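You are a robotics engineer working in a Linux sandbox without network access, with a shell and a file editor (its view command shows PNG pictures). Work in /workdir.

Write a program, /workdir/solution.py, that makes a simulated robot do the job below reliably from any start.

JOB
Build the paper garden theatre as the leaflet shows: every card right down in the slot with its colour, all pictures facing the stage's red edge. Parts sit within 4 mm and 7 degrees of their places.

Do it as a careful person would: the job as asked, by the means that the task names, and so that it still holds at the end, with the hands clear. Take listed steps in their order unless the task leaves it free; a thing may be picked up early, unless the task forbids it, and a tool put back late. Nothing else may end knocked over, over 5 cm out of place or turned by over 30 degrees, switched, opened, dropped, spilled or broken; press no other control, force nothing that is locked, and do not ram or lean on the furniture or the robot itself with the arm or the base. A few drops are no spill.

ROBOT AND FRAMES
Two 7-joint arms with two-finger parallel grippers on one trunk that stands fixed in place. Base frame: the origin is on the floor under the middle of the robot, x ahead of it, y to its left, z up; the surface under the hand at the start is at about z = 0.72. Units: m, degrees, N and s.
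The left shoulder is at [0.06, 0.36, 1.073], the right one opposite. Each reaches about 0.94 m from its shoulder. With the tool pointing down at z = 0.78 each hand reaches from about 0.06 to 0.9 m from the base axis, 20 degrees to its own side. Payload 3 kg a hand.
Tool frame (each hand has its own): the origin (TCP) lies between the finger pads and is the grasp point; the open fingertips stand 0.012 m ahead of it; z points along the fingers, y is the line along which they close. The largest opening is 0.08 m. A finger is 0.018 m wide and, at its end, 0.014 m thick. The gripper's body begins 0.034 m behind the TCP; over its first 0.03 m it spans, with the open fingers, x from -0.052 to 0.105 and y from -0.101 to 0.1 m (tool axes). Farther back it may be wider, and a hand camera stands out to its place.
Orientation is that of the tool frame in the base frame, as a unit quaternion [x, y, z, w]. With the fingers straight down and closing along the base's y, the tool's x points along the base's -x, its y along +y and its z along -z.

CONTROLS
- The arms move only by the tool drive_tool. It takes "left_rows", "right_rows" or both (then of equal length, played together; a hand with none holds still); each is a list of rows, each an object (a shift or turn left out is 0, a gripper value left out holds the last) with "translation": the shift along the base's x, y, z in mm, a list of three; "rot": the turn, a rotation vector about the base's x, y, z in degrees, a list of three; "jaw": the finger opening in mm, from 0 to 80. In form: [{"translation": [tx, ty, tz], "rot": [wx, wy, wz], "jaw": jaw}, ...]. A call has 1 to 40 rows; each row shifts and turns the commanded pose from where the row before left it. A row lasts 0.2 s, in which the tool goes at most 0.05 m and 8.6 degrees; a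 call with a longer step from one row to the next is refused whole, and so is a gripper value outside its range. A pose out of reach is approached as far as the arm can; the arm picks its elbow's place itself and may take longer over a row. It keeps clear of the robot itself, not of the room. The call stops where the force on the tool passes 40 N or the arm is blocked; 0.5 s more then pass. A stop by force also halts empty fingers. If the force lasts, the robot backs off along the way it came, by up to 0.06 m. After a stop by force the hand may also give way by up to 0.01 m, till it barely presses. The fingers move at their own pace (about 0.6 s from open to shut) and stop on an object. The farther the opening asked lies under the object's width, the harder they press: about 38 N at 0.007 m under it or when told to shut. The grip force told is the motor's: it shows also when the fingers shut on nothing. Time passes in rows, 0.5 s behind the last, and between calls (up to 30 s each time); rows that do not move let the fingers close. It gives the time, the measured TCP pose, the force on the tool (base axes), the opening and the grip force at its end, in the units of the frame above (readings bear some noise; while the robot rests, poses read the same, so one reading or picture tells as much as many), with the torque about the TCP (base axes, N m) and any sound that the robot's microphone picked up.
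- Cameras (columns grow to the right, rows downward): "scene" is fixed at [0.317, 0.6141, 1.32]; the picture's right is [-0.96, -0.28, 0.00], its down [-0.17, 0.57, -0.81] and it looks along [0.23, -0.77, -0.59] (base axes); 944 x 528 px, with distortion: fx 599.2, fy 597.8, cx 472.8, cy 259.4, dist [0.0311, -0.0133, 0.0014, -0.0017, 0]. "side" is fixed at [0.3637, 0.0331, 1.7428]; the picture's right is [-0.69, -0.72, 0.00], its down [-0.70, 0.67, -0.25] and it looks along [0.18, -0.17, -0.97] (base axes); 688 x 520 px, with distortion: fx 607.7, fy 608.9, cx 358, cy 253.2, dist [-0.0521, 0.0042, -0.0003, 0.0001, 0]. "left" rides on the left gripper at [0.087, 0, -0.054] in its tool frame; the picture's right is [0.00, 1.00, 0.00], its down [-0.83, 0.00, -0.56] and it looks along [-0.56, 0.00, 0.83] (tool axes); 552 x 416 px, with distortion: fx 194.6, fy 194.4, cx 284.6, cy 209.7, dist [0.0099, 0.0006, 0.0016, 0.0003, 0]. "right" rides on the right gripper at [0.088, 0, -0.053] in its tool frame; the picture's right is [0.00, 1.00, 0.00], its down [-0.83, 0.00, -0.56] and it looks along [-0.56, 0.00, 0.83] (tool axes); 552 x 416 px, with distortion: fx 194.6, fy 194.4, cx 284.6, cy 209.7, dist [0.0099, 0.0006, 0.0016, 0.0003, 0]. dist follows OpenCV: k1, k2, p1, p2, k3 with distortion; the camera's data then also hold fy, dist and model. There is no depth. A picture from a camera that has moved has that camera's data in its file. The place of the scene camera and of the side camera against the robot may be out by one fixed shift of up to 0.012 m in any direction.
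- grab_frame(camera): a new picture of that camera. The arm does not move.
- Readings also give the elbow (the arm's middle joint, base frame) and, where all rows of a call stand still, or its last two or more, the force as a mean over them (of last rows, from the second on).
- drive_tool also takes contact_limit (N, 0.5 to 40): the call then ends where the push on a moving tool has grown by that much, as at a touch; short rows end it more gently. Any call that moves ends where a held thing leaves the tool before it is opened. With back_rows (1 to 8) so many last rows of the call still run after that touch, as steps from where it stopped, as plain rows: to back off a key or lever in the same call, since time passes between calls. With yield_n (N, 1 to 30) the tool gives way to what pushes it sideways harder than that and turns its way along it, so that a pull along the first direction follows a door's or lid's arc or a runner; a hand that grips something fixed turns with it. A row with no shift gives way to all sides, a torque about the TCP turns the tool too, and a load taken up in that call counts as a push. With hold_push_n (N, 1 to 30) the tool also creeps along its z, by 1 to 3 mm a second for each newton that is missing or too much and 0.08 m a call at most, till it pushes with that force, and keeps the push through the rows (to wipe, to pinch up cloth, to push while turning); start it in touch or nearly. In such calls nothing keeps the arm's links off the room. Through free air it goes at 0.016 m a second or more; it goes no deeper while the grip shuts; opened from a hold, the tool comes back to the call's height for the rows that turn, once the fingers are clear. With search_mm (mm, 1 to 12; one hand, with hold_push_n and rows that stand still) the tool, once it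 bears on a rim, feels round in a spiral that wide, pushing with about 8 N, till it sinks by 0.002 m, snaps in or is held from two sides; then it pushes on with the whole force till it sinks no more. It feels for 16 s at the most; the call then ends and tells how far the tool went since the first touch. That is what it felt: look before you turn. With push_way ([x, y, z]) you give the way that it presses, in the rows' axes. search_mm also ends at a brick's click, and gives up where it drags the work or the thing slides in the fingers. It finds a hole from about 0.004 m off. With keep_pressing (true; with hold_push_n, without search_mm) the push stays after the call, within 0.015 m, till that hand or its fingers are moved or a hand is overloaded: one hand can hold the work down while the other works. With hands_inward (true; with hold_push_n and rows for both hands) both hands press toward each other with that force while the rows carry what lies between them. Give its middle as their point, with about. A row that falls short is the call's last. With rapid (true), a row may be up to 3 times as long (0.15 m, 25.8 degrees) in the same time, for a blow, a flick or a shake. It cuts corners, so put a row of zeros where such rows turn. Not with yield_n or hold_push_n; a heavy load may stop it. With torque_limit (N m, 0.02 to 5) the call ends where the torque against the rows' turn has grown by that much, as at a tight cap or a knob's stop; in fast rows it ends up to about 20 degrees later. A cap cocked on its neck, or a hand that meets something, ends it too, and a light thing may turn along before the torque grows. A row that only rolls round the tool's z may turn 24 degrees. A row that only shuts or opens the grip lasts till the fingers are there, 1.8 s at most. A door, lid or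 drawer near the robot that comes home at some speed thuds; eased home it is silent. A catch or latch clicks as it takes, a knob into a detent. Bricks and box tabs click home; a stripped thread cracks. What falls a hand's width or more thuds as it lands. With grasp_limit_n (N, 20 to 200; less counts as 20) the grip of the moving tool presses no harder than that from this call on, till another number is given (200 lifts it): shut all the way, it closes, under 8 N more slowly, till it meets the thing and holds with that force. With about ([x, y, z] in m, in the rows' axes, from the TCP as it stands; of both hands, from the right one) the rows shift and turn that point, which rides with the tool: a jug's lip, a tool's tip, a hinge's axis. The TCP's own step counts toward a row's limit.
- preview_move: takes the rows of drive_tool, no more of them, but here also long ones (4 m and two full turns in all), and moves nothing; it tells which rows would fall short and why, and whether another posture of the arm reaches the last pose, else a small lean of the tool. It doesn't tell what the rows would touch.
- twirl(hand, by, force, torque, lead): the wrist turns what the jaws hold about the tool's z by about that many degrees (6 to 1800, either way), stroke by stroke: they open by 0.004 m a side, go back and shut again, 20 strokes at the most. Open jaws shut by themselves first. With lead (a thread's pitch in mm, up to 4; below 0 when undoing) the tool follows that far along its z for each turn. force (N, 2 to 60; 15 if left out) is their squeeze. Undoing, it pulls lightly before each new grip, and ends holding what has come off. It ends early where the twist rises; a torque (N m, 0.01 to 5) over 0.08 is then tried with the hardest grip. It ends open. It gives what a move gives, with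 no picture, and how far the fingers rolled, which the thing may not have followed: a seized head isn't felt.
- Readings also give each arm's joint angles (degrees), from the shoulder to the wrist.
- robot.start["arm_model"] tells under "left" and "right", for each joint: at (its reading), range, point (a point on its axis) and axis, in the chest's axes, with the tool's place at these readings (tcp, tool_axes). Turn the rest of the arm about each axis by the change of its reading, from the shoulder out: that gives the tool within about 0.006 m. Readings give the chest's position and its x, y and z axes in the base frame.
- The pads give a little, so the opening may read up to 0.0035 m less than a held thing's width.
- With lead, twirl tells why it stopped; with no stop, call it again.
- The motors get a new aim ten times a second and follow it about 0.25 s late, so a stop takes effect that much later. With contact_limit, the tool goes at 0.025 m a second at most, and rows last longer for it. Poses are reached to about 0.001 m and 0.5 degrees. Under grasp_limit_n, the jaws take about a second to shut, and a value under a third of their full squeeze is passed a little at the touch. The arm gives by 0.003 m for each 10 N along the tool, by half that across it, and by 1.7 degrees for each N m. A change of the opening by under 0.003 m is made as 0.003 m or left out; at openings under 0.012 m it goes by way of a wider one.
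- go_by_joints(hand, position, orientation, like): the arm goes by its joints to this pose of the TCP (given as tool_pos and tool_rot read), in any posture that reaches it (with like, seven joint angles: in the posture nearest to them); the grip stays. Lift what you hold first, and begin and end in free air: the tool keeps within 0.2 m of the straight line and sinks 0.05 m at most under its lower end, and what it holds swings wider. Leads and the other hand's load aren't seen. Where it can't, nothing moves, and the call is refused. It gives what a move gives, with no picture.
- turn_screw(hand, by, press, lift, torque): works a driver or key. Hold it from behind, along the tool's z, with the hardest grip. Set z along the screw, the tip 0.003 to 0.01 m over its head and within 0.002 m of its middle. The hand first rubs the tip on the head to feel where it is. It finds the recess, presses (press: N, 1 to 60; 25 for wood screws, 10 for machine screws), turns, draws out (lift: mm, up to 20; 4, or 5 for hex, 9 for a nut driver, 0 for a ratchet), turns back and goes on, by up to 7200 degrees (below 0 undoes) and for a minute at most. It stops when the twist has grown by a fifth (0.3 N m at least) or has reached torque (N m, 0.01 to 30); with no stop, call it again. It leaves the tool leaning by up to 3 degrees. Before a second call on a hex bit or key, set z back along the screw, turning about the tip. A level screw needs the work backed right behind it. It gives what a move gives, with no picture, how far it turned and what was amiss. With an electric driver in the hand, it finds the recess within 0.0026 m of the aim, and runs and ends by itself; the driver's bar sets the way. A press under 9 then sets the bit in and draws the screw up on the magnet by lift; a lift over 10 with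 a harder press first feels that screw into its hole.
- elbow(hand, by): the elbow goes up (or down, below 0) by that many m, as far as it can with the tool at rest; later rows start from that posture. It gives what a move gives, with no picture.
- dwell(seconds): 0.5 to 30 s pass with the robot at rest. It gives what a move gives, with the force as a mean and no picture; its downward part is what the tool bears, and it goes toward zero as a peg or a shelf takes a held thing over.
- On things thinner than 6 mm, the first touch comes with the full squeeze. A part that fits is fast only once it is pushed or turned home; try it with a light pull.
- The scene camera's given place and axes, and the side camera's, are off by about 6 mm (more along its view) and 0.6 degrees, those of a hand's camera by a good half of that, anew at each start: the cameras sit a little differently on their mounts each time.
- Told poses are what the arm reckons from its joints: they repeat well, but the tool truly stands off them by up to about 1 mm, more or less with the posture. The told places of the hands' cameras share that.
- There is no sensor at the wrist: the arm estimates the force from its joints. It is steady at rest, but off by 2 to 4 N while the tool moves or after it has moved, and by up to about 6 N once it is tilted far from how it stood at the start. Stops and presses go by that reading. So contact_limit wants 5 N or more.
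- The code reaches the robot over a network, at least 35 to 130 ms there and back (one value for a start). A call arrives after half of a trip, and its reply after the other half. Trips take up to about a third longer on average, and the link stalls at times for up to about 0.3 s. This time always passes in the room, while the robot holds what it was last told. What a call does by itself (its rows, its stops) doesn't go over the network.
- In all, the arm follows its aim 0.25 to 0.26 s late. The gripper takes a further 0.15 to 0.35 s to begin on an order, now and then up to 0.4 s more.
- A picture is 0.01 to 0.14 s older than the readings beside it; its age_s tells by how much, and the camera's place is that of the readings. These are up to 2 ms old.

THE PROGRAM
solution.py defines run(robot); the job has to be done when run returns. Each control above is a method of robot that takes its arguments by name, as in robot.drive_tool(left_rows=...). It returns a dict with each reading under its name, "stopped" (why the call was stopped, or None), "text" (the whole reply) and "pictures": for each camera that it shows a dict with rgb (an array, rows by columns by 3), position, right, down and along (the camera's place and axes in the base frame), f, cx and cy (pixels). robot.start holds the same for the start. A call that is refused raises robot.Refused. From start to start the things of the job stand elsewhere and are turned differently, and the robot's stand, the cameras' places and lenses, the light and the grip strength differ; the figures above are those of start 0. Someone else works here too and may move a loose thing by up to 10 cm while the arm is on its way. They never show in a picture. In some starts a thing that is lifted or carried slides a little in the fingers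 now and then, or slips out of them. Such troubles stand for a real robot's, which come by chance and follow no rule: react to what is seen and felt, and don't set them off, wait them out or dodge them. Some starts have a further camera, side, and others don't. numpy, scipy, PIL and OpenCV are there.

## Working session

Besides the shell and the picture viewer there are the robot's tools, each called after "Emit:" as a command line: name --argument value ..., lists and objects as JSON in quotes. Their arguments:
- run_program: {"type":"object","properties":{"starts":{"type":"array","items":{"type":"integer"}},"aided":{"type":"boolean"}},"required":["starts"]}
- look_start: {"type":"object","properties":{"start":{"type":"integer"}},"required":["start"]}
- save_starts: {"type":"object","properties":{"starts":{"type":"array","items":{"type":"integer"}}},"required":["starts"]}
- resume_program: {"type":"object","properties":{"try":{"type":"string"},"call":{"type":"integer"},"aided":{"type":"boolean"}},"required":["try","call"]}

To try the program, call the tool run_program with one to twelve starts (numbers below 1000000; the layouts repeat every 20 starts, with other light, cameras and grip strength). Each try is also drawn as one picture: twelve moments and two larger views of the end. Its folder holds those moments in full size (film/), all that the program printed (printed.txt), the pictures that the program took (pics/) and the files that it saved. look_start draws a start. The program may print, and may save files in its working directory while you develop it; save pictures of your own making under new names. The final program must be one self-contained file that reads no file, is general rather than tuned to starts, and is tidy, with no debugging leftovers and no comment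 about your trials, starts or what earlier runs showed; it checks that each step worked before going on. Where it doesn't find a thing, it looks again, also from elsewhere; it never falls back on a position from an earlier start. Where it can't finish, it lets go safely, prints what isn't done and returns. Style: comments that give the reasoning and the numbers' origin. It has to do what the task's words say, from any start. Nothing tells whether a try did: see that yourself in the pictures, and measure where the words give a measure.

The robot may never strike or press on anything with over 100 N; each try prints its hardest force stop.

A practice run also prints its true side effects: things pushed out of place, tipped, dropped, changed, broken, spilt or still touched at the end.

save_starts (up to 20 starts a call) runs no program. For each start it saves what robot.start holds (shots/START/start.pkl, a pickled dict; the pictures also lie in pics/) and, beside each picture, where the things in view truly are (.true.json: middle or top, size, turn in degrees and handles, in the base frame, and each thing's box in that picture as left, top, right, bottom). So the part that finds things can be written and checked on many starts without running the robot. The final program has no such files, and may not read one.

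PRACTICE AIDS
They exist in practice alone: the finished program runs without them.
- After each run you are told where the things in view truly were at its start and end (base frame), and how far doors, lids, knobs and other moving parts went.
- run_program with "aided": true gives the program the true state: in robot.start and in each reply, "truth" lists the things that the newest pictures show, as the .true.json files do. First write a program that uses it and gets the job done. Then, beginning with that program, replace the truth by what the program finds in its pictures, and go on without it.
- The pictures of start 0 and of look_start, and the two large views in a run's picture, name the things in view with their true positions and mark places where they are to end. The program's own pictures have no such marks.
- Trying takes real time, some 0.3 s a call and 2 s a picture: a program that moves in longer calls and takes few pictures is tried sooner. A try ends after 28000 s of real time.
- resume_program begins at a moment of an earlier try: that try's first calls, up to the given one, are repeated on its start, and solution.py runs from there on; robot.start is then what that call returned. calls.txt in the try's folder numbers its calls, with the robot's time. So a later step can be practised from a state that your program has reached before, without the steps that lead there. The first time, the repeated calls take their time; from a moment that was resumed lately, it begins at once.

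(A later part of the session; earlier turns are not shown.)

```bash
cd /workdir; cat src/c_*.py src/d_*.py
```

```text
# ---------------------------------------------------------------------------
# Seeing: known shapes are matched to the edges and colours of pictures
# ---------------------------------------------------------------------------

ZOOM = 2     # pictures are straightened at twice their size, for sub-pixel edges
COARSE = 4   # what hides what is kept for every fourth of those pixels


class Layer:
    """Two values for each pixel, packed into small integers since many views are kept."""

    def __init__(self, values, limit, kind=np.uint8, shrink=1):
        self.zero, self.shrink = np.iinfo(kind).max // 2, shrink
        self.scale = np.float32(limit / self.zero)
        values = cv2.resize(values, None, fx=1 / shrink, fy=1 / shrink, interpolation=cv2.INTER_AREA)
        self.packed = (np.clip(values, -limit, limit) / self.scale + (self.zero + 0.5)).astype(kind)

    def unpack(self, packed):
        return (packed.astype(np.float32) - self.zero) * self.scale

    def at(self, pixels):
        return self.unpack(cv2.remap(self.packed, (pixels + 0.5) / self.shrink - 0.5, None,
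                                     cv2.INTER_LINEAR, borderMode=cv2.BORDER_REPLICATE))


class View:
    """One picture from a hand's camera."""

    def __init__(self, picture, tool):
        self.tool, self.fixed = tool, []   # fixed: the hands, as they stood in the way
        axes = np.stack([picture[k] for k in ("right", "down", "along")], 1)
        # The camera's told axes are finer than the tool's, but its told place has
        # an error that doesn't turn with the hand: hang it on the tool's place.
        self.anchor = pose(tool[:3, 3], Rotation.from_matrix(axes).as_matrix())
        self.told_mount = shift(*place(inverse(self.anchor), 1000 * np.array(picture["position"])))
        self.pose = self.anchor @ self.told_mount
        self.white = np.zeros(2, np.float32)
        f, cx, cy = (picture[k] for k in ("f", "cx", "cy"))
        self.f, self.centre = ZOOM * f, np.float32([ZOOM * cx, ZOOM * cy])
        self.size = ZOOM * np.array(picture["rgb"].shape[1::-1])
        lens = np.array([[f, 0, cx], [0, picture.get("fy", f), cy], [0, 0, 1]])
        ideal = np.array([[self.f, 0, ZOOM * cx], [0, self.f, ZOOM * cy], [0, 0, 1]])
        maps = cv2.initUndistortRectifyMap(lens, np.array(picture.get("dist", np.zeros(5)), float),
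                                           None, ideal, self.size.tolist(), cv2.CV_32FC1)
        rgb = cv2.remap(np.ascontiguousarray(picture["rgb"]), *maps, cv2.INTER_CUBIC,
                        borderMode=cv2.BORDER_REPLICATE)
        smooth = cv2.GaussianBlur(rgb.astype(np.float32), (0, 0), 1.0)
        colours = chroma(smooth)
        self.chroma = Layer(colours, 1.8, shrink=ZOOM)
        # Gradients of logarithms are the same in sun and shade; colour counts for
        # more than brightness, since shadows have little of it.
        layers = np.dstack([np.log(smooth + 12).mean(-1), 1.5 * colours])
        gx, gy = (cv2.Sobel(layers, -1, *way, scale=ZOOM / 8) for way in ((1, 0), (0, 1)))
        xx, xy, yy = (gx * gx).sum(-1), (gx * gy).sum(-1), (gy * gy).sum(-1)
        strength = np.dstack([xx - yy, 2 * xy])
        self.strength = Layer(strength, 1.5, np.uint16)
        # Edge direction as a doubled angle, of length 1 for any clear edge; 0.045
        # per pixel is about three times the cameras' grain.
        self.ways = {0: Layer(strength / (xx + yy + 0.045 ** 2)[..., None], 1.0)}
        self.depth = None

    def edge_ways(self, blur):
        if blur not in self.ways:
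            ways = cv2.GaussianBlur(self.ways[0].unpack(self.ways[0].packed), (0, 0), blur)
            self.ways[blur] = Layer(ways * np.float32(np.hypot(1, blur / 3)), 1.8, shrink=ZOOM if blur > 1 else 1)
        return self.ways[blur]

    def without(self, things, blank):
        """The same view without the edges of these things and without all of a blank one,
        so that what is new stands out."""
        kept = cv2.resize(np.uint8(copy.copy(self).cover([blank]).depth > 9999), self.size.tolist())
        for thing in things:
            for wire in thing.shape.wires:
                points = place(inverse(self.pose) @ thing.pose, wire)
                if points[:, 2].min() > 25:
                    cv2.polylines(kept, [np.int32(points[:, :2] / points[:, 2:] * self.f + self.centre)],
                                  True, 0, 3 * ZOOM)
        view = copy.copy(self)
        view.ways = {0: Layer(self.ways[0].unpack(self.ways[0].packed) * kept[..., None], 1.0)}
        return view

    def cover(self, things):
        """Note how far each ray gets before one of these things stops it."""
        pixels = grid(*(np.arange(COARSE / 2, n, COARSE) for n in self.size[::-1]))[:, ::-1]
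        rays = np.c_[(pixels - self.centre) / self.f, np.ones(len(pixels))].astype(np.float32)
        lengths = np.linalg.norm(rays, axis=1)
        depth = np.full(len(rays), 1e4, np.float32)
        for thing in things:
            shape, own = thing.shape, inverse(thing.pose) @ self.pose
            eye, middle = own[:3, 3], place(inverse(own), shape.middle)
            tangent = np.sqrt(max(middle @ middle - shape.radius ** 2, 0))
            near = np.flatnonzero((rays @ middle > tangent * lengths) | (tangent == 0))
            ways = rays[near] @ own[:3, :3].T + 1e-9
            ends = np.stack([(np.r_[corner, z] - eye) / ways
                             for corner, z in zip((shape.low, shape.high), shape.faces)])
            first, last = np.maximum(ends.min(0).max(1), 1), ends.max(0).min(1)
            near, ways, first, last = (a[first < last] for a in (near, ways, first, last))
            for share in (0.02, 0.35, 0.65, 0.98):
                at = first + share * (last - first)
                hit = shape.outside(eye + ways * at[:, None]) < 0.5
                depth[near[hit]] = np.minimum(depth[near[hit]], at[hit])
        depth = depth.reshape(self.size[1] // COARSE, -1)
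        self.depth = np.pad(cv2.erode(depth, np.ones((2, 2), np.uint8))[2:-2, 2:-2], 2)
        return self

    def project(self, points):
        """Pixels of points in the camera's frame, and which of them nothing hides."""
        pixels = (points[..., :2] * (self.f / np.maximum(points[..., 2:], 1)) + self.centre)
        pixels = np.clip(pixels, -9, 9999).astype(np.float32)
        limit = cv2.remap(self.depth, pixels / COARSE - 0.5, None, cv2.INTER_NEAREST)
        return pixels, (points[..., 2] < limit + 4) & (points[..., 2] > 25)


def likeness(seen, colour):
    """1 for the same colour, 0 for another. Strong colours fade most in glare."""
    spread = 0.17 + 0.22 * np.linalg.norm(colour, axis=-1)
    return np.exp(-((seen - colour) ** 2).sum(-1) / (2 * spread ** 2))


def rate(shape, poses, views, blur=0):
    """For each pose: how well edges agree, how well colours do, and the share that shows.

    Edges give 0 for chance and near 1 for a clean outline. Colours count against
    the grounds: the stage's green, and the wood of board, holders and table.
    """
    points, ways, printed, walls = shape.edges["coarse" if blur else "fine"]
    points, ways, walls, spots = (np.float32(a.T) for a in (points, ways, walls, shape.spots))
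    sums = np.zeros((6, len(poses)), np.float32)
    for view, start in itertools.product(views, range(0, len(poses), 2000)):
        own = np.float32(inverse(view.pose) @ poses[start:start + 2000])
        middle = own[:, :3, :3] @ np.float32(shape.middle) + own[:, :3, 3]
        inside = np.flatnonzero(np.abs(middle[:, :2]).max(1) < 1.5 * middle[:, 2])
        if not len(inside):
            continue
        own, rows = own[inside], start + inside
        front = (own[:, :3, 2] * middle[inside]).sum(1) < 0
        face = own[:, :3, 3] + own[:, :3, 2] * np.float32(np.where(front, *shape.faces[::-1]))[:, None]
        # Behind a wall that is turned to the camera, the far face's rim is the outline.
        eye = -(face[:, None] @ own[:, :3, :2])[:, 0]
        behind = (eye @ walls > (points * walls).sum(0)) * np.float32(np.where(front, -CARD, CARD))[:, None]
        at = (own[:, :3, :2] @ points + face[..., None] + own[:, :3, 2:3] * behind[:, None]).transpose(0, 2, 1)
        way = own[:, :3, :2] @ ways
        pixels, shows = view.project(at)
        far = np.maximum(at[..., 2], 25)
        dx, dy = ((way[:, i] - at[..., i] / far * way[:, 2]) / far for i in (0, 1))
        length = np.sqrt(dx * dx + dy * dy) + 1e-9
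        seen = view.edge_ways(blur).at(pixels)
        agree = (seen[..., 0] * (dy * dy - dx * dx) - 2 * seen[..., 1] * dx * dy) / length ** 2
        # Near and square views count most, as they show the most pixels of the shape.
        # Seen edge on, any shape is a line, and any line fits it.
        square = np.abs((own[:, :3, 2] * unit(middle[inside])).sum(1))
        weight = (np.minimum(100 * length, 0.9) ** 2 * (front[:, None] | ~printed)
                  * np.minimum(0.1 + 3 * square, 1)[:, None])
        sums[0, rows] += (agree * weight * shows).sum(1)
        sums[1, rows] += (weight * shows).sum(1)
        sums[2, rows] += weight.sum(1)
        pixels, shows = view.project((own[:, :3, :2] @ spots + face[..., None]).transpose(0, 2, 1))
        seen = view.chroma.at(pixels) - view.white
        wanted = np.where(front[:, None, None], shape.colours, shape.back)
        agree = likeness(seen, wanted) - np.maximum(*(likeness(seen, ground) * (1 - likeness(wanted, ground))
                                                      for ground in chroma([WOOD, LAWN])))
        area = square / (middle[inside] ** 2).sum(1)
        sums[3, rows] += (agree * shows).mean(1) * area * 1e4
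        sums[4, rows] += shows.mean(1) * area * 1e4
        sums[5, rows] += area * 1e4
    # A pose can't win by hiding most of itself, or by lying where views are poor.
    edges = sums[0] / (np.maximum(sums[1], 0.4 * sums[2]) + 0.05 * len(printed))
    colours = sums[3] / (np.maximum(sums[4], 0.4 * sums[5]) + 0.03)
    return edges, colours, sums[1] / (sums[2] + 1e-6)


def merit(shape, poses, views, blur=0):
    edges, colours, _ = rate(shape, poses, views, blur)
    return edges + 0.5 * colours


def jiggled(shape, poses, sixes):
    """Poses shifted and turned about the shape's middle, in its own axes."""
    return poses @ pose(shape.middle) @ step(sixes) @ pose(-shape.middle)


def climb(shape, poses, views, spread, blurs=(5, 5, 3, 3, 2, 2, 1, 0, 0), tries=80):
    """Improve several poses at once by ever smaller random steps; best first."""
    dice = np.random.default_rng(0)
    poses = np.array(poses)
    for i, blur in enumerate(blurs):
        sixes = dice.normal(size=(len(poses), tries, 6)) * spread * 0.15 ** (i / len(blurs))
        sixes[:, 0] = 0
        tried = jiggled(shape, poses[:, None], sixes)
        merits = merit(shape, tried.reshape(-1, 4, 4), views, blur).reshape(-1, tries)
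        poses, merits = tried[np.arange(len(poses)), merits.argmax(1)], merits.max(1)
    order = np.argsort(-merits)
    return poses[order], merits[order]


def best_apart(shape, poses, merits, count, apart):
    """The best poses, leaving out those that lie within 'apart' mm of a better one."""
    order = np.argsort(-merits)[:200 * count]
    marks = np.array([np.r_[shape.low, 0, 1], np.r_[shape.high, 0, 1], np.r_[shape.middle, 1]])
    spots = poses[order][:, :3] @ marks.T
    free, kept = np.ones(len(order), bool), []
    while free.any() and len(kept) < count:
        kept.append(np.argmax(free))
        free &= np.linalg.norm(spots - spots[kept[-1]], axis=1).max(1) > apart
    return poses[order[kept]]


def shortlist(shape, batches, views, blur, count, apart):
    """The best poses out of more than are good to keep at once."""
    kept, merits = [], []
    for poses in batches:
        rated = merit(shape, poses, views, blur)
        best = np.argsort(-rated)[:10 * count]
        kept.append(poses[best])
        merits.append(rated[best])
    return best_apart(shape, np.concatenate(kept), np.concatenate(merits), count, apart)


def edge_offsets(shape, where, view, reach):
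    """How many pixels beside the shape's edges the picture has them, with weights and
    with the change of these offsets for each of the six ways that the shape can move."""
    points, ways, printed, walls = shape.edges["fine"]
    own = inverse(view.pose) @ where
    eye = inverse(own)[:3, 3]
    near, far = shape.faces[::-1] if eye[2] > shape.middle[2] else shape.faces
    # The near face shows its whole rim, the far face what lies behind a wall in view.
    behind, ahead = dot(eye[:2] - points, walls) > 0, ~printed | (near > far)
    points = np.vstack([np.c_[points[pick], np.full(pick.sum(), z)]
                        for pick, z in ((ahead, near), (behind, far))])
    at, way = place(own, points), np.vstack([ways[ahead], ways[behind]]) @ own[:3, :2].T
    pixels, shows = (a[0] for a in view.project(at[None]))
    flat = at[:, :2] / np.maximum(at[:, 2:], 25)
    along = way[:, :2] - flat * way[:, 2:]
    normal = unit(np.c_[along[:, 1], -along[:, 0]])
    steps = np.linspace(-reach, reach, 17)
    seen = view.strength.at(np.float32(pixels[:, None] + normal[:, None] * steps[:, None]))
    nx, ny = normal[:, :1], normal[:, 1:]
    energy = np.maximum(seen[..., 0] * (nx * nx - ny * ny) + 2 * seen[..., 1] * nx * ny, 0)
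    pull = energy ** 1.5 * np.exp(-(1.3 * steps / reach) ** 2) + 1e-12
    weights = shows * energy.max(1) / (energy.max(1) + 0.03 ** 2)
    weights *= np.minimum(np.linalg.norm(along, axis=1), 1)
    slope = np.c_[normal, -(normal * flat).sum(1)] * view.f / np.maximum(at[:, 2:], 25) @ own[:3, :3]
    return (pull @ steps / pull.sum(1), weights,
            np.c_[slope, np.radians(np.cross(points, slope))])


def fit(shape, guess, views, sigma, reaches=(6, 5, 4, 3, 3)):
    """Least squares on the edges, held to the guess by sigma (mm and degrees, own axes).
    Returns the pose and its covariance."""
    where, prior = guess, np.diag(1 / np.square(np.array(sigma, float)))
    for reach in reaches:
        offsets, weights, slopes = (np.concatenate(a) for a in zip(
            *[edge_offsets(shape, where, view, reach) for view in views]))
        strayed, change = six_of(inverse(guess) @ where), np.zeros(6)
        for scale in (0.4, 0.2, 0.2, 0.2):
            robust = weights / (1 + ((offsets - slopes @ change) / (scale * reach)) ** 2)
            known = slopes.T @ (slopes * robust[:, None]) + prior
            change = np.linalg.solve(known, slopes.T @ (robust * offsets) - prior @ strayed)
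        where = where @ step(change)
    return where, np.linalg.inv(known)


def hand_eye(shape, stage, views, mount):
    """The camera's place on its hand, and the stage's pose, from views of the stage.

    Half turns of the hand tell a shifted camera from a shifted stage, and leans tell
    its height. Told poses scatter by about 0.3 mm and 0.05 degrees between postures.
    """
    guess, values = (mount, stage), np.zeros(12)
    for reaches in ((20, 16, 12, 10, 8, 6, 5, 4, 3), (8, 6, 5, 4, 3, 3)):
        sights = []
        for view in views:
            view.pose = view.anchor @ mount
            where, spread = fit(shape, stage, [view], (8, 8, 8, 1, 1, 1), reaches)
            lever = np.eye(6)
            lever[:3, 3:] = np.radians(np.cross(np.eye(3), place(inverse(stage), view.tool[:3, 3])))
            spread += lever @ np.diag(np.repeat([0.3, 0.05], 3) ** 2) @ lever.T
            sights.append((view.anchor, inverse(view.pose) @ where,
                           np.linalg.cholesky(np.linalg.inv(spread)).T))

        def misfit(values):
            camera, back = guess[0] @ step(values[:6]), inverse(guess[1] @ step(values[6:]))
            errors = [weight @ six_of(back @ anchor @ camera @ seen) for anchor, seen, weight in sights]
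            # Mounts are off by some 4 mm and 0.4 degrees; the table is level.
            return np.r_[np.ravel(errors), values / (4, 4, 4, 0.4, 0.4, 0.4, 50, 50, 3, 0.15, 0.15, 50)]

        values = least_squares(misfit, values, loss="soft_l1").x
        mount, stage = guess[0] @ step(values[:6]), guess[1] @ step(values[6:])
    return mount, stage


# ---------------------------------------------------------------------------
# What stands where, and how much room there is
# ---------------------------------------------------------------------------

BOARD_X, BOARD_Y = (-200, 128), (-388, 400)   # the board under the kit, in the stage's frame
HOLDER = 10.0                                 # height of the holders and of the stage's cleats
TALLEST = 113.0 - STAGE_HEIGHT                # a wide card on the board, over the stage's top


def gaps(movers, things, enough=25.0):
    """For each pose of the movers, their least distance from the things, up to 'enough'."""
    least = np.full(len(movers[0].pose), enough)
    for mover, thing in itertools.product(movers, things):
        if thing.shape.gap(place(inverse(thing.pose), place(mover.pose, mover.shape.middle))).min() \
                > mover.shape.radius + enough:
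            continue
        there = inverse(thing.pose) @ mover.pose
        pairs = (mover.shape, there, thing.shape), (thing.shape, inverse(there), mover.shape)
        near = np.flatnonzero(np.max([b.gap(place(at, a.middle)) - a.radius for a, at, b in pairs], 0) < least)
        for first, (a, at, b) in itertools.product(range(0, len(near), 300), pairs):
            some = near[first:first + 300]
            least[some] = np.minimum(least[some], b.gap(place(at[some], a.skin)).min(1))
    return least


def open_lines(eyes, points, things):
    """For each eye, which of the points no thing hides from it."""
    clear = np.ones((len(eyes), len(points)), bool)
    for thing in things:
        shape, back = thing.shape, inverse(thing.pose)
        starts = place(back, points)
        ways = place(back, eyes)[:, None] - starts + 1e-9
        ends = np.stack([(np.r_[corner, z] - starts) / ways
                         for corner, z in zip((shape.low, shape.high), shape.faces)])
        first, last = np.maximum(ends.min(0).max(-1), 0), np.minimum(ends.max(0).min(-1), 1)
        clear &= (first >= last) | (shape.outside(starts + ways * (first + last)[..., None] / 2) > 0)
    return clear


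class Room:
    """The stage, the parts and the furniture. The kit goes where the stage goes, since
    holders and cleats are on one loose board."""

    def __init__(self):
        self.parts = kit_parts()
        self.stage = Thing("stage", stage_shape(self.parts))
        floor, top, (x0, x1), (y0, y1) = -STAGE_HEIGHT, -STAGE_HEIGHT - BOARD, BOARD_X, BOARD_Y
        self.fittings = [Thing("cleats", Block(-103, 83, -88, 88, floor, floor + HOLDER), np.eye(4))]
        self.board = Thing("board", Block(x0, x1, y0, y1, top, floor), np.eye(4))
        self.table = Thing("table", Block(x0 - 25, x1 + 300, y0 - 300, y1 + 300, top - 40, top), np.eye(4))
        # The leaflet leans back by 35 degrees behind the board. Nothing is looked at far
        # beyond the board's ends, so the hands keep within bounds there.
        self.leaflet = Thing("leaflet", Block(0, 60, y0, y1, 0, 300), shift(x1 + 10, 0, top) @ turn(y=35))
        bounds = [Thing("bound", Block(-600, 600, y, y + 100, -100, 700), np.eye(4)) for y in (y0 - 400, y1 + 450)]
        self.furniture = [self.board, self.table, self.leaflet] + bounds

    def set_stage(self, where):
        if self.stage.pose is None:
            change, moved = where, self.fittings + self.furniture
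        else:
            change, moved = where @ inverse(self.stage.pose), self.fittings + [self.board] + self.parts
        for thing in moved:
            if thing.pose is not None:
                thing.pose = change @ thing.pose
        self.stage.pose = where

    def add_holder(self, part):
        """A holder is 16 mm thick and ends 6 mm beyond the card's foot; a comb has two posts."""
        half = part.shape.skin[part.shape.skin[:, 1] < HOLDER, 0].max() + 6
        spans = [(-51, -39, 0, 13), (39, 51, 0, 13)] if part.kind == "comb" else [(-half, half, 0, HOLDER)]
        self.fittings += [Thing("holder", Block(*span, -8, 8), part.pose) for span in spans]
        # The holders stand square to the stage.
        own = inverse(self.stage.pose) @ part.pose
        part.holder = Slot(pose([*own[:2, 3], -STAGE_HEIGHT], own[:3, :3].round()), HOLDER)

    def of_kind(self, *kinds):
        return [part for part in self.parts if part.kind in kinds]

    def kit(self, *but):
        return [thing for thing in self.parts + self.fittings + [self.stage]
                if thing.pose is not None and thing not in but]

    def pose_of(self, slot):
        return self.stage.pose @ slot.pose

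    def misplacement(self, part, slot):
        """How far a part's middle is from its place, how far above it, and its turn.
        A comb has no picture and is the same either way round."""
        there = self.pose_of(slot)
        off = place(part.pose, part.shape.middle) - place(there, part.shape.middle)
        ways = turn(y=[0, 180 if part.kind == "comb" else 0])
        return norm(off), off[2], angle_between(part.pose @ ways, there).min()

    def sits_in(self, part, slot):
        """The job allows 4 mm and 7 degrees. A wide card that is right down may lean in the
        play of its slot, which takes up to 3.4 mm of that until the combs set it upright."""
        return part.pose is not None and np.all(np.less(self.misplacement(part, slot), (3.9, 2, 6)))

    def is_home(self, part):
        return self.sits_in(part, part.seat)

    def heights(self, corner, but):
        """How high things reach, in cells of 2 mm from a corner on."""
        heights = np.zeros((400, 400), np.float32)
        outlines = [place(thing.pose, thing.shape.skin) for thing in self.kit(but) + [self.board, self.table]]
        for points in sorted(outlines, key=lambda points: points[:, 2].max()):
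            cv2.fillConvexPoly(heights, cv2.convexHull(np.int32((points[:, :2] - corner) / 2)), float(points[:, 2].max()))
        return heights

    def fallen_poses(self, part, spots, dice):
        """A random pose of a fallen part over each spot, let down onto what is there."""
        shape, count, corner = part.shape, len(spots), spots.mean(0) - 400
        # It may lie flat, lean a little or steeply, or stay on an edge; if so, it most
        # likely still faces as it did.
        kind = dice.choice(5, count, p=(0.25, 0.15, 0.2, 0.1, 0.3))
        slope = np.choose(kind, (0, dice.uniform(3, 30, count), dice.uniform(30, 90, count), 90, 90))
        x, y = (self.pose_of(part.seat) if part.last is None else part.last)[:2, 2]
        yaw = np.where(kind == 4, dice.normal(np.degrees(np.arctan2(x, -y)), 6, count), dice.uniform(0, 360, count))
        poses = (shift(*spots.T) @ turn(z=yaw) @ turn(x=slope) @ turn(z=dice.uniform(0, 360, count))
                 @ turn(y=[0, 180])[dice.integers(2, size=count)] @ pose(-shape.middle))
        points = place(poses, at_level(np.vstack([shape.edges["coarse"][0], shape.spots[::3]])))
        cells = np.int32((points[..., :2] - corner) / 2)
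        poses[:, 2, 3] += (self.heights(corner, part)[cells[..., 1], cells[..., 0]] - points[..., 2]).max(1) + CARD / 2
        return poses

    def spot_fallen(self, part, centre, views):
        """Poses near a place that explain what is new in the views, best first, with merits."""
        shape, dice, count = part.shape, np.random.default_rng(1), 10000
        poses, merits = np.zeros((0, 4, 4)), np.zeros(0)
        # A wrong turn at the right place still fits in part, so later draws go there.
        for draw in range(24):
            if draw < 6 or draw % 3 == 0:
                spots = dice.normal(centre[:2], 55, (count, 2))
            else:
                spots = dice.normal(place(poses, shape.middle)[dice.integers(300, size=count), :2], shape.span / 8)
            drawn = self.fallen_poses(part, spots[norm(spots - centre[:2]) < 140], dice)
            poses, merits = np.r_[poses, drawn], np.r_[merits, merit(shape, drawn, views, 5)]
            best = np.argsort(-merits)[:3000]
            poses, merits = poses[best], merits[best]
        spread, apart = np.array([4, 4, 4, 8, 8, 8]), shape.span / 12
        poses, merits = climb(shape, best_apart(shape, poses, merits, 400, apart), views, spread, (5, 4, 3), 30)
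        # It may also have dropped straight into a slot.
        slots = [slot for other in self.of_kind(part.kind) for slot in (other.seat, other.holder) if slot]
        slots = np.array([self.pose_of(slot) for slot in slots])
        poses = np.r_[best_apart(shape, poses, merits, 40, apart),
                      best_apart(shape, slots, merit(shape, slots, views, 3), 3, apart)]
        poses, merits = climb(shape, poses, views, 0.7 * spread, (4, 3, 3, 2, 2, 1, 1, 0))
        sunk = gaps([Thing("hope", shape, poses)], self.kit(part) + self.furniture) < -3
        return poses, merits - 0.15 * sunk
```

```bash
cd /workdir; cat src/e_*.py src/f_*.py
```

```text
# ---------------------------------------------------------------------------
# Ways to hold a card
# ---------------------------------------------------------------------------

# The tool's poses in the card's frame, the widths between the pads, and how poor each is.
Grips = namedtuple("Grips", "poses widths costs")
FACES = turn(x=[0, 180])


def lever_cost(shape, poses):
    """Far from the card's middle, and most of all sideways, a grip lets it turn."""
    return norm(poses[:, :2, 3] - shape.middle[:2]) / 150 + np.abs(poses[:, 0, 3]) / 100


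def face_grips(shape):
    """The pads on the two faces, the fingers coming over the edge from any side."""
    spacing = shape.span / 24
    u, v, lean = grid(spacing * np.arange(-12, 13), np.arange(1, shape.high[1], 3),
                      [0, 10, -10, 20, -20, 30, -30, 45, -45, 60, -60, 90, -90, 135, -135, 180]).T
    poses = shift(u, v) @ turn(z=lean) @ turn(x=90)
    covered = np.clip(0.5 - shape.outside(place(poses, PAD)) / 3, 0, 1).mean(1)
    poses = (poses[covered > 0.55, None] @ SIDES).reshape(-1, 4, 4)
    costs = 4 * (1 - np.repeat(covered[covered > 0.55], 2)) + lever_cost(shape, poses)
    clear = gaps(gripper(poses, CARD)[2:], [Thing("card", shape, np.eye(4))], 6.0) >= 6
    return Grips(poses[clear], np.full(clear.sum(), CARD), costs[clear])


def edge_grips(shape):
    """The fingertips on two facing edges, for a card that lies on one face. The tips end
    1 mm short of that face; the hand may lean either way, to keep clear of things."""
    rim = np.vstack([along_edge(ring, 0.4)[0] for ring in shape.rings])
    points = np.vstack([rim, shape.inner_points(1.0, 0.0)])
    found = []
    for angle in range(0, 180, 10):
        frame = turn(z=angle)
        along, across = (points @ frame[:2, :2]).T
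        for track in np.arange(along.min() - 4, along.max() + 4, shape.span / 24):
            under = np.flatnonzero(np.abs(along - track) < FINGER.faces[1])
            under = under[np.argsort(across[under])]
            for piece in np.split(under, 1 + np.flatnonzero(np.diff(across[under]) > 3)):
                first, last = across[piece[[0, -1]]]
                touches = [along[piece[np.abs(across[piece] - end) < 0.5]] for end in (first, last)]
                start, end = max(t.min() for t in touches), min(t.max() for t in touches)
                aside = (start + end) / 2 - track
                # The two touches must face each other, well inside the fingers' width.
                if not (6 < last - first < 50 and end - start > 1 and abs(aside) < 5):
                    continue
                cost = 1.5 * max(1 - (end - start) / 10, 0) + abs(aside) / 10
                # A leaning finger touches with its lowest corner, which goes between those ends.
                for pitch, roll in grid([0, 20, -20, 40, -40, 60, -60] if abs(aside) < 2 else [0], [0, 14, -14]):
                    corner = (-np.sign(pitch) * 7, np.sign(roll) * (last - first) / 2, FINGERTIP)
                    lean = turn(y=pitch) @ turn(x=roll)
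                    x, _, z = place(lean, corner)
                    hold = shift(-x * bool(pitch), 0, CARD / 2 - 1 - z) @ lean
                    hold[1, 3] -= place(hold, (0, 0, FINGERTIP))[1]
                    spot = frame @ shift(track + aside * bool(pitch), (first + last) / 2)
                    found += [(spot @ face @ hold @ side, (last - first) * np.cos(np.radians(roll)),
                               cost + abs(pitch) / 40 + abs(roll) / 20) for face in FACES for side in SIDES]
    if not found:
        return Grips(np.zeros((0, 4, 4)), np.zeros(0), np.zeros(0))
    poses, widths, costs = map(np.array, zip(*found))
    clear = gaps(gripper(poses, opening(widths)), [Thing("card", shape, np.eye(4))], 3.0) >= 3
    return Grips(poses[clear], widths[clear], (costs + lever_cost(shape, poses))[clear])


def opening(width, tip=0.0, height=0.0):
    """The opening on the way in and out: 6 mm of air on either side, and room for the
    top of a card that the fingers are to tip."""
    return width + 12 + 2 * height * np.sin(np.radians(np.abs(tip)))


def tipped(degrees):
    """A card tipped forward or back in the play of its slot."""
    return shift(y=3) @ turn(x=degrees) @ shift(y=-3)


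# ---------------------------------------------------------------------------
# The arms
# ---------------------------------------------------------------------------

UP = np.array([0.0, 0.0, 1.0])
DOWN = turn(y=180)   # fingers straight down, camera toward the robot


class Trouble(Exception):
    """A step didn't work. The job looks again and goes on from what it sees."""


class NoWay(Trouble):
    """A hand can't get to where it is wanted, and stands safely short of it."""


def pointing(yaw, pitch=0.0):
    """Fingers down; a pitch above 0 leans them away from the camera's side."""
    return turn(z=yaw) @ turn(y=-np.asarray(pitch)) @ DOWN


def glides(start, goal):
    """Closely spaced poses from start to goal, for each way that the hand can spin."""
    leans, yaws = [], []
    for tool in (start, goal):
        leans.append(unit(np.cross(tool[:3, 2], UP)) * arccos(-tool[2, 2]))
        yaws.append(six_of(turn(*-leans[-1]) @ tool @ DOWN)[5])
    short = wrapped(yaws[1] - yaws[0])
    for spin in (short, short - np.copysign(360, short)):
        count = max(distance_between(start, goal) / 6, abs(spin) / 3, norm(leans[1] - leans[0]) / 3)
        share = np.linspace(0, 1, 2 + int(count))
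        yield (pose(start[:3, 3] + np.outer(share, goal[:3, 3] - start[:3, 3]))
               @ turn(*(leans[0] + np.outer(share, leans[1] - leans[0])).T)
               @ pointing(yaws[0] + share * spin))


class Hand:
    """One arm with its gripper and camera."""

    def __init__(self, robot, name):
        self.robot, self.name, self.side = robot, name, 1 if name == "left" else -1
        self.shoulder = 1000 * np.add(robot.start["chest position"],
                                      robot.start["arm_model"][name]["point"][0])
        self.other = None
        self.part = self.grip = self.width = None   # what it holds, and the tool's pose on it
        self.read(robot.start)
        view = View(robot.start["pictures"][name], self.tool)
        self.mount = view.told_mount
        self.eye = inverse(self.tool) @ view.pose   # the camera in the tool's frame
        self.white = np.zeros(2, np.float32)
        # Beside its own shoulder and high up, it is out of the other arm's way.
        self.rest = shift(420, 450 * self.side, 1070) @ DOWN

    def read(self, reply):
        self.tool = pose(1000 * np.array(reply[self.name + "_tool_pos"]),
                         Rotation.from_quat(reply[self.name + "_tool_rot"]).as_matrix())
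        self.jaw = 1000 * reply[self.name + "_grip_width"]
        self.force = np.array(reply[self.name + "_wrist_force"])
        self.elbow = 1000 * np.array(reply[self.name + "_elbow"])
        if self.part:
            self.part.pose = self.tool @ inverse(self.grip)

    def solids(self):
        return gripper(self.tool, self.jaw)

    def strain(self, tools, limit=1.0):
        """How awkward these poses are, with the elbow straight up; infinite out of reach.

        From the arm's model: upper arm 326.6 mm, forearm 392.8 mm with its axis 12.1
        degrees off that line, then 88 mm aside and 207 mm along the tool to the TCP.
        """
        z = tools[..., :3, 2]
        flange = tools[..., :3, 3] - 207 * z - self.shoulder
        forearm, level = unit(flange), unit(np.cross(UP, flange))
        for _ in range(3):
            # The wrist's hinge is square to the tool; the elbow swings to keep it near level.
            hinge = unit(np.cross(forearm, z) + 0.6 * (level - z * dot(level, z)[..., None]))
            outward = np.cross(z, hinge)
            wrist = flange - 88 * outward
            stretch, way = norm(wrist), unit(wrist)
            droop = np.radians(12.1 + arccos((392.8 ** 2 + stretch ** 2 - 326.6 ** 2) / (2 * 392.8 * stretch)))
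            forearm = way * np.cos(droop)[..., None] - unit(np.cross(way, level)) * np.sin(droop)[..., None]
        # The wrist bends back to -33 degrees; the last joint turns 164 degrees either way.
        bend = np.degrees(np.arctan2(dot(forearm, outward), dot(forearm, z)))
        twist = np.degrees(np.arctan2(dot(tools[..., :3, 1], outward), -dot(tools[..., :3, 0], outward)))
        twist = np.abs(wrapped(twist - 45 * self.side))
        # Each of these is 0 while it is easy and 1 a little short of its limit.
        used = np.stack([(stretch - 670) / 43, (340 - stretch) / 60, (10 - bend) / 25,
                         (twist - 110) / 44, (340 - tools[..., 0, 3]) / 50]).clip(0)
        across = np.maximum(-self.side * tools[..., 1, 3] - 50, 0)
        return np.where(used.max(0) > limit, np.inf, (used ** 2).sum(0) + arccos(-z[..., 2]) / 40 + across / 300)

    def forearm(self, tools):
        """Points along the forearm, from the wrist toward a raised elbow."""
        wrist = place(tools, (0, 0, -207))[..., None, :]
        elbow = self.shoulder + 0.3 * (wrist - self.shoulder) + 270 * UP
        return wrist + np.array([[0], [0.3], [0.6]]) * (elbow - wrist)

    def arm_gap(self, tools):
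        """By how much the forearms stay over 220 mm apart; nearer, the robot holds back."""
        return norm(self.forearm(tools)[..., None, :] - self.other.forearm(self.other.tool)).min((-1, -2)) - 220

    def order(self, control, **arguments):
        """Call a control and take in its readings; tells why it was stopped, if it was."""
        try:
            reply = control(**arguments)
        except self.robot.Refused as refusal:
            raise Trouble(f"a move was refused: {refusal}")
        self.read(reply)
        self.other.read(reply)
        for hand in (self, self.other):
            if hand.part and (hand.jaw < 0.4 * hand.width or "left the tool" in (reply["stopped"] or "")):
                part, hand.part = hand.part, None
                part.last, part.pose = part.pose, None
                raise Trouble(f"the {part.name} slipped out of the {hand.name} hand")
        return reply["stopped"]

    def drive(self, rows, **options):
        return self.order(self.robot.drive_tool, **{self.name + "_rows": rows}, **options)

    def tuck_elbow(self):
        """Turns of the hand swing the elbow aside, where it could meet a wall."""
        aside = unit(np.cross(UP, place(self.tool, (0, 0, -207)) - self.shoulder))
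        if abs(dot(self.elbow - self.shoulder, aside)) > 130:
            self.order(self.robot.elbow, hand=self.name, by=0.25)

    def follow(self, path, pace=40.0, jaw=None, still=0, **options):
        """Go along poses at some mm and at most 6 degrees a row; tells why it stopped short."""
        count = max(distance_between(path[0], path[-1]) / pace,
                    angle_between(path[1:], path[:-1]).sum() / 6)
        marks = np.linspace(0, len(path) - 1, 2 + int(count))
        index = np.minimum(marks.astype(int), len(path) - 2)
        poses = path[index] @ step(six_of(inverse(path[index]) @ path[index + 1]) * (marks - index)[:, None])
        rows = [{"translation": (b - a)[:3, 3].tolist(), "rot": six_of(b @ inverse(a))[3:].tolist()}
                for a, b in zip(poses, poses[1:])] + [{}] * still
        if jaw is not None:
            rows[0]["jaw"] = jaw
        for first in range(0, len(rows), 40):
            stopped = self.drive(rows[first:first + 40], **options)
            if stopped:
                return stopped
        return None

    def move(self, goal, **options):
        """Go straight to a pose near by."""
        return self.follow(next(glides(self.tool, goal)), **options)

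    def feel(self, goal, limit=6.5, pace=2.0):
        """Creep to a pose; tells whether something was touched before it."""
        return bool(self.move(goal, pace=pace, contact_limit=limit))

    def set_jaw(self, jaw, **options):
        # The jolt of the first touch may halt the fingers; they go on when told again.
        for _ in range(3):
            if not self.drive([{"jaw": jaw}], **options):
                return

    def shut(self, width):
        """Close on a card, the last bit from near by so as not to jolt it. Edge to edge it
        gets the lightest grip that there is."""
        self.set_jaw(width + 2.5, grasp_limit_n=200)
        self.set_jaw(0, grasp_limit_n=20 if width > CARD else 200)

    def view(self):
        view = View(self.robot.grab_frame(camera=self.name)["pictures"][self.name], self.tool)
        view.pose, view.white = view.anchor @ self.mount, self.white
        view.fixed = self.solids()[:-1] + self.other.solids()
        return view
```

```bash
cd /workdir; cat src/g_*.py
```

```text
# ---------------------------------------------------------------------------
# Moving about and looking
# ---------------------------------------------------------------------------

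MARGIN = 12.0   # air round a hand and its load on the way
SAG = 12.0      # more of it under the load, which may hang lower than it was taken
SURE = 0.5      # a part that is there has a merit of 0.6 to 1.2; clutter has less


def cheapest(costs, extra, count=1):
    """The cheapest options and their totals. The slow extra cost is worked out only
    for as many as may still win by a clear step."""
    order = np.argsort(costs)[:np.isfinite(costs).sum()]
    totals = np.full(len(costs), np.inf)
    for batch in np.split(order, 60 * np.arange(1, 60) ** 2):
        if not len(batch) or (totals < costs[batch[0]] + 0.25).sum() >= count:
            break
        totals[batch] = costs[batch] + extra(batch)
    best = np.argsort(totals)[:min(count, np.isfinite(totals).sum())]
    return best, totals[best]


class Crew:
    """Both hands in the room: they get about in it and measure what is there."""

    def __init__(self, robot):
        self.room = Room()
        self.hands = [Hand(robot, name) for name in ("right", "left")]
        self.hands[0].other, self.hands[1].other = self.hands[::-1]

    def holder_of(self, part):
        return next((hand for hand in self.hands if hand.part is part), None)

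    def obstacles(self, hand):
        if self.room.stage.pose is None:
            return hand.other.solids()
        things = self.room.kit(hand.part) + self.room.furniture + hand.other.solids()
        for part in self.room.parts:
            if part.pose is None and part.last is not None:
                # A fallen part may stand anywhere near, so keep above its height there.
                zone = Block(-150, 150, -150, 150, -STAGE_HEIGHT, part.shape.span - TAB)
                x, y, _ = place(part.last, part.shape.middle)
                things.append(Thing("doubt", zone, shift(x, y, self.room.stage.pose[2, 3])))
        return things

    def air(self, hand, tools, things=None, sag=SAG):
        """The room round a hand and its load at each of these poses."""
        movers = gripper(tools, hand.jaw)
        if hand.part:
            movers += [Thing("load", hand.part.shape, shift(z=-z) @ tools @ inverse(hand.grip)) for z in {0, sag}]
        return gaps(movers, self.obstacles(hand) if things is None else things, MARGIN)

    def way(self, hand, goal):
        """Legs to a pose: straight if that is free, else up, across and down."""
        def free(path, need, things=None):
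            return (np.isfinite(hand.strain(path, 1.12)[1:]).all()
                    and hand.arm_gap(path).min() >= min(hand.arm_gap(np.array([start, goal])).min() - 5, 0)
                    and self.air(hand, path, things).min() >= need)

        start = hand.tool
        for path in glides(start, goal):
            if free(path, MARGIN):
                return [path]
        snug = min(self.air(hand, goal[None])[0], 3.0) - 0.5
        for level in max(start[2, 3], goal[2, 3]) + np.arange(0, 250, 10):
            first, last = shift(z=level - start[2, 3]) @ start, shift(z=level - goal[2, 3]) @ goal
            rise, fall = next(glides(start, first)), next(glides(last, goal))
            for path in glides(first, last):
                # Straight up is the way out of anywhere, unless the other hand is there.
                if free(path, MARGIN) and free(fall, snug) and free(rise, 2.0, hand.other.solids()):
                    return [rise, path, fall]
        raise NoWay(f"the {hand.name} hand has no free way")

    def travel(self, hand, goal):
        pace = 25.0 if hand.part else 40.0
        # After each eighth of a turn the elbow is seen to.
        legs = []
        for path in self.way(hand, goal):
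            cuts = np.linspace(0, len(path) - 1, 2 + int(angle_between(path[1:], path[:-1]).sum() / 50)).astype(int)
            legs += [path[a:b + 1] for a, b in zip(cuts, cuts[1:])]
        for path in legs:
            for _ in range(3):
                if distance_between(hand.tool, path[-1]) < 2.5 and angle_between(hand.tool, path[-1]) < 1:
                    break
                # Rows count from the commanded pose, so the start's small error goes along.
                before = hand.force
                stopped = hand.follow(path, pace, still=2 * (path is legs[-1]))
                # The board slides at 15 N, long before the robot would stop by itself.
                if stopped or norm(hand.force - before) > 11:
                    passed = np.argmin(distance_between(path, hand.tool) + angle_between(path, hand.tool))
                    hand.move(path[max(passed - 5, 0)], pace=12.0)
                    raise Trouble(f"the {hand.name} hand met something on its way")
                hand.tuck_elbow()
                path = next(glides(hand.tool, path[-1]))
            else:
                raise NoWay(f"the {hand.name} hand doesn't get there")

    def park(self, hand):
        self.travel(hand, hand.rest)

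    def view_from(self, hand, tool):
        self.travel(hand, tool)
        return hand.view()

    def screen(self, views, target, *more):
        """Mark in the views what other things hide of the target."""
        return [view.cover(view.fixed + self.room.kit(target) + list(more)) for view in views]

    def views_of(self, hand, points, front, like, distance, count, target=None):
        """Views that show most of a flat patch, each from another side, with the hand
        turned as nearly 'like' a given pose as may be."""
        bearing, slope = np.radians(grid(np.arange(0, 360, 20), np.arange(-45, 76, 15)).T)
        ways = np.c_[np.cos(slope) * np.cos(bearing), np.cos(slope) * np.sin(bearing), np.sin(slope)]
        ways, far = np.tile(ways, (3, 1)), np.repeat([1.0, 1.3, 1.7], len(ways))
        eyes = points.mean(0) + ways * (distance * far)[:, None]
        clear = open_lines(eyes, points, self.room.kit(target) + self.room.furniture + hand.other.solids())
        turns = np.r_[like[None], pointing(*grid(np.arange(0, 360, 30), [-20, 0, 20, 40]).T)][:, :3, :3]
        tools = pose(eyes[:, None] - turns @ hand.eye[:3, 3], turns)
        # The picture ends 54 degrees to the sides and 47 up; the fingers begin 19 degrees down.
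        x, y, z = np.moveaxis(place(inverse(tools @ hand.eye), points), -1, 0)
        shown = (clear[:, None] & (np.abs(x) < 1.15 * z) & (y > -0.85 * z) & (y < 0.22 * z)).mean(-1)
        eye, kind = np.nonzero((shown > 0.2) & (hand.arm_gap(tools) > 0))
        tools, facing = tools[eye, kind], ways[eye] @ front
        worth = shown[eye, kind] ** 2 * (0.2 + np.maximum(facing, -0.8 * facing)) / far[eye]
        costs = hand.strain(tools) / 5 + angle_between(tools, like) / 150 - np.log(worth)
        views = []
        for _ in range(count + 4):
            best, _ = cheapest(costs, lambda i: np.where(self.air(hand, tools[i]) < MARGIN, np.inf, 0))
            if len(views) == count or not len(best):
                break
            try:
                views.append(self.view_from(hand, tools[best[0]]))
                costs[arccos(ways[eye] @ ways[eye[best[0]]]) < 40] = np.inf
            except NoWay:
                costs[distance_between(tools, tools[best[0]]) + angle_between(tools, tools[best[0]]) < 120] = np.inf
        if not views:
            raise NoWay(f"the {hand.name} hand finds no place to look from")
        return views

    def look(self, hand, part, where, like):
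        """Two close views of a part that is taken to be at 'where'."""
        points = place(where, at_level(part.shape.edges["coarse"][0]))
        return self.views_of(hand, points, where[:3, 2], like, 85 + part.shape.span / 2, 2, part)

    def measure(self, part, views, guess):
        """The part's pose near a guess, or None where the views don't show it.

        Slots and holders are square to the stage and only let a card lean, and most fallen
        cards lie level. Where the views allow such a pose, it is more exact than a free one.
        """
        shape, views = part.shape, self.screen(views, part)
        fits, bonuses = [], []
        for start in (guess, climb(shape, [guess] * 4, views, 4.0)[0][0]):
            free = fit(shape, start, views, (5, 5, 5, 5, 5, 5))[0]
            fits.append(free)
            bonuses.append(0.0)
            near = start if start is guess else free
            own = inverse(self.room.stage.pose) @ near
            upward = np.eye(3)[np.abs(own[2, :3]).argmax()]
            level = np.degrees(np.cross(upward * np.sign(upward @ own[2, :3]), own[2, :3]))
            square = (Rotation.from_matrix(own[:3, :3]).inv() * Rotation.create_group("O")).as_rotvec(degrees=True)
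            square = square[norm(square).argmin()]
            for change, turns, bonus in ((square, 0 * upward, 0.08), (square, np.eye(3)[0], 0.05), (level, upward, 0.04)):
                if norm(change) < 6:
                    neat = jiggled(shape, near, np.r_[0, 0, 0, change])
                    neat = climb(shape, [neat] * 2, views, np.r_[2, 2, 2, 2 * turns], (3, 2, 1, 0), 40)[0][0]
                    fits.append(fit(shape, neat, views, np.r_[5, 5, 5, 0.02 + 5 * turns], (3, 3, 3))[0])
                    bonuses.append(bonus)
        # Most outlines are the same from behind; the colours tell which face shows.
        fits += [where @ turn(y=180) for where in fits]
        merits = merit(shape, np.array(fits), views, 1)
        best = np.argmax(merits + np.r_[bonuses, np.subtract(bonuses, 0.03)])
        return fits[best] if merits[best] > SURE else None

    def register(self, views, reach=36):
        """Measure the stage anew: the board is loose, and each posture has its own error.
        Its rows repeat every 30 mm, so the search goes at least that far."""
        stage, views = self.room.stage, self.screen(views, self.room.stage)
        x, y, yaw = grid(*[np.arange(-reach, reach + 1, 4)] * 2, np.arange(-reach // 12, reach // 12 + 1) * 3).T
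        hopes = shortlist(stage.shape, [stage.pose @ shift(x, y) @ turn(z=yaw)], views, 4, 5, 15)
        hope = climb(stage.shape, hopes, views, np.array([3, 3, 0, 0, 0, 1.5]), (4, 3, 2, 1), 40)[0][0]
        fits = np.array([fit(stage.shape, guess, views, (3, 3, 0.5, 0.02, 0.02, 1), (10, 8, 6, 5, 4, 3, 3))[0]
                         for guess in (stage.pose, hope)])
        edges = rate(stage.shape, fits, views)[0]
        best = np.argmax(edges + (0.08, 0))
        if edges[best] < 0.3:
            raise Trouble("the stage is not where it was")
        self.room.set_stage(fits[best])

    def check_stage(self, hand):
        """Look from high up whether the board has been moved."""
        points = place(self.room.stage.pose, at_level(self.room.stage.shape.spots, 60))
        self.register(self.views_of(hand, points, UP, hand.tool, 220, 2, self.room.stage), 120)

    def find_stage(self):
        """Search the table from high above all that stands on it."""
        shape, hand, views = self.room.stage.shape, self.hands[0], []
        places = shift(*grid(np.arange(380, 900, 6), np.arange(-450, 300, 6), [720 + BOARD + STAGE_HEIGHT]).T)
        for pair in (((560, -280), (560, -20)), ((660, -150), (460, -150)), ((600, 100), (600, -400))):
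            for spot in pair:
                view = self.view_from(hand, shift(*spot, 1060) @ pointing(0, -15))
                views.append(view.cover(view.fixed))
            hopes = shortlist(shape, (places @ spin for spin in turn(z=np.arange(0, 360, 6))), views[-2:], 4, 12, 15)
            hopes, merits = climb(shape, hopes, views, np.array([4, 4, 2, 0, 0, 3]))
            if merits[0] > 0.5:
                self.room.set_stage(hopes[0])
                return
        raise Trouble("the stage is not to be seen")

    def circle_stage(self, hand):
        """Views of the stage with the hand spun and leant, all above the tallest card."""
        spot = place(self.room.stage.pose, (-10, 0, TALLEST + 31))
        outward = unit((spot - hand.shoulder) * (1, 1, 0))
        yaw = np.degrees(np.arctan2(outward[1], outward[0]))
        while dot(spot - hand.shoulder, outward) > 770:   # 40 mm short of full stretch
            spot -= 5 * outward
        tools = [pose(spot - back * outward + up * UP) @ pointing(yaw + spin, pitch)
                 for spin, pitch, back, up in ((-90, 0, 0, 0), (-45, 0, 50, 70), (0, 0, 0, 0), (0, 22, 50, 0),
                                               (0, -25, 70, 20), (45, 0, 50, 70), (90, 0, 0, 0))]
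        return [self.view_from(hand, tool) for tool in tools if np.isfinite(hand.strain(tool))]

    def calibrate(self, hand, views):
        """Find the camera's true mount, and its colour cast from the stage's green."""
        stage = self.room.stage
        hand.mount, where = hand_eye(stage.shape, stage.pose, self.screen(views, stage), views[0].told_mount)
        self.room.set_stage(where)
        spots, greens = at_level(stage.shape.spots), []
        for view in views:
            pixels, shows = view.project(place(inverse(view.pose) @ where, spots)[None])
            greens.append(view.chroma.at(pixels)[shows])
        hand.white = np.median(np.vstack(greens), 0) - chroma(LAWN)

    def sweep(self, hand, height, spin):
        """Views over this hand's half of the board, from wherever the hand has room."""
        views = []
        for x, y in ((-260, 170), (-160, 170), (-60, 170), (-60, 320), (-160, 320), (-260, 320)):
            axes = (self.room.stage.pose @ pointing(-spin * hand.side, 10))[:3, :3]
            eye = place(self.room.stage.pose, (x + spin, (y + spin) * hand.side, height))
            tool = pose(eye - axes @ hand.eye[:3, 3], axes)
            if np.isfinite(hand.strain(tool)) and self.air(hand, tool[None])[0] >= MARGIN:
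                views.append(self.view_from(hand, tool))
        return views

    def find_standing(self, group, views):
        """Find parts of one kind that stand on the board. The clearest is taken first, so
        that what it hides is known when the next is looked for."""
        x, y, yaw = grid(np.arange(*BOARD_X, 5), np.arange(*BOARD_Y, 5), [0, 90]).T
        places = self.room.stage.pose @ shift(x, y, -STAGE_HEIGHT) @ turn(z=yaw) @ UPRIGHT
        hopes = {part: places for part in group if part.pose is None}
        # Wherever a card stands, a holder hides its foot.
        holders = Thing("holders", Block(*BOARD_X, *BOARD_Y, 0, HOLDER + 2),
                        self.room.stage.pose @ shift(z=-STAGE_HEIGHT))
        while hopes:
            views, finds = self.screen(views, None, holders), {}
            for part, poses in hopes.items():
                feet = place(poses, (0, HOLDER / 2, 0))
                poses = poses[np.min([thing.shape.gap(place(inverse(thing.pose), feet))
                                      for thing in self.room.kit()], 0) > 15]
                merits = merit(part.shape, poses, views, 4)
                hopes[part] = poses[np.argsort(-merits)[:2000]]
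                finds[part] = climb(part.shape, best_apart(part.shape, poses, merits, 8, 15), views,
                                    np.array([3, 0.5, 3, 0, 2, 0]), (4, 3, 2, 1, 0, 0), 30)
            part = max(finds, key=lambda part: finds[part][1][0])
            if finds[part][1][0] < SURE:
                break
            part.pose = finds[part][0][0]
            del hopes[part]
        # Cards of one kind look much alike, so deal the places out again, all at once.
        found = [part for part in group if part.pose is not None]
        table = np.zeros((len(found), len(found)))
        for row, tenant in zip(table, found):
            self.screen(views, tenant, holders)
            row[:] = [merit(part.shape, tenant.pose[None], views, 1)[0] for part in found]
        for where, index in zip([part.pose for part in found], linear_sum_assignment(-table)[1]):
            found[index].pose = where

    def survey(self):
        """Find the stage, calibrate both cameras and find the parts."""
        for hand in self.hands[::-1]:
            self.park(hand)
        self.find_stage()
        circles = {}
        for hand in self.hands:
            circles[hand] = self.circle_stage(hand)
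            self.calibrate(hand, circles[hand])
            self.park(hand)
        # The big parts are found from high up; then it is safe to go low for the small ones.
        for kinds, height in ((("wide", "comb", "sign"), 217), (("figure",), 142)):
            views = []
            for spins in ((0, 45), (-30, 80)):
                if any(part.pose is None for part in self.room.of_kind(*kinds)):
                    for hand in self.hands:
                        views += [view for spin in spins for view in self.sweep(hand, height, spin)]
                        self.park(hand)
                    for kind in kinds:
                        self.find_standing(self.room.of_kind(kind), views)
        for part in self.room.parts:
            if part.pose is not None:
                self.room.add_holder(part)
        for hand in self.hands[::-1]:
            self.calibrate(hand, circles[hand])
            hand.set_jaw(opening(CARD))

    def search_near(self, part, centre):
        """Look for a fallen part round a place; tells whether it was found."""
        room, shape = self.room, part.shape
        hand = min(self.hands, key=lambda hand: norm(hand.shoulder - centre))
        self.park(hand.other)
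        spots = centre[:2] + grid(*[np.linspace(-1, 1, 7) * (35 + shape.radius)] * 2)
        patch, views = at_level(spots, room.stage.pose[2, 3] + shape.radius / 2), []
        # From above for a card that lies, and from before and behind for one that stands.
        for front in (UP, room.pose_of(part.seat)[:3, 2] + UP / 4, -room.pose_of(part.seat)[:3, 2] + UP / 4):
            views += self.views_of(hand, patch, front, hand.tool, 130 + shape.span / 2, 2)
        fresh = lambda views: [view.without(room.kit(part), room.leaflet) for view in self.screen(views, part)]
        views = fresh(views)
        poses, merits = room.spot_fallen(part, centre, views)
        best = SURE
        for guess in best_apart(shape, poses[merits > SURE - 0.1], merits[merits > SURE - 0.1], 4, shape.span / 3):
            # Only views that had no part in the choice can bear it out.
            close = fresh(self.look(hand, part, guess, hand.tool))
            where = self.measure(part, views + close, guess)
            proof = 0 if where is None else merit(shape, where[None], close, 1)[0]
            if proof > best:
                best, found = proof, where
            if best > SURE + 0.15:
                break
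        if best > SURE:
            part.pose = found
        return best > SURE

    def hunt(self, part):
        """Look for a lost part where it was last, then all over the board."""
        tiles = place(self.room.stage.pose, grid([-130, 30], np.arange(-320, 321, 160), [0]))
        if part.last is not None:
            last = place(part.last, part.shape.middle)
            tiles = np.vstack([last, tiles[np.argsort(norm(tiles - last))]])
        for centre in tiles:
            with contextlib.suppress(NoWay):
                if self.search_near(part, centre):
                    return
        raise NoWay(f"the {part.name} is not to be found")
```

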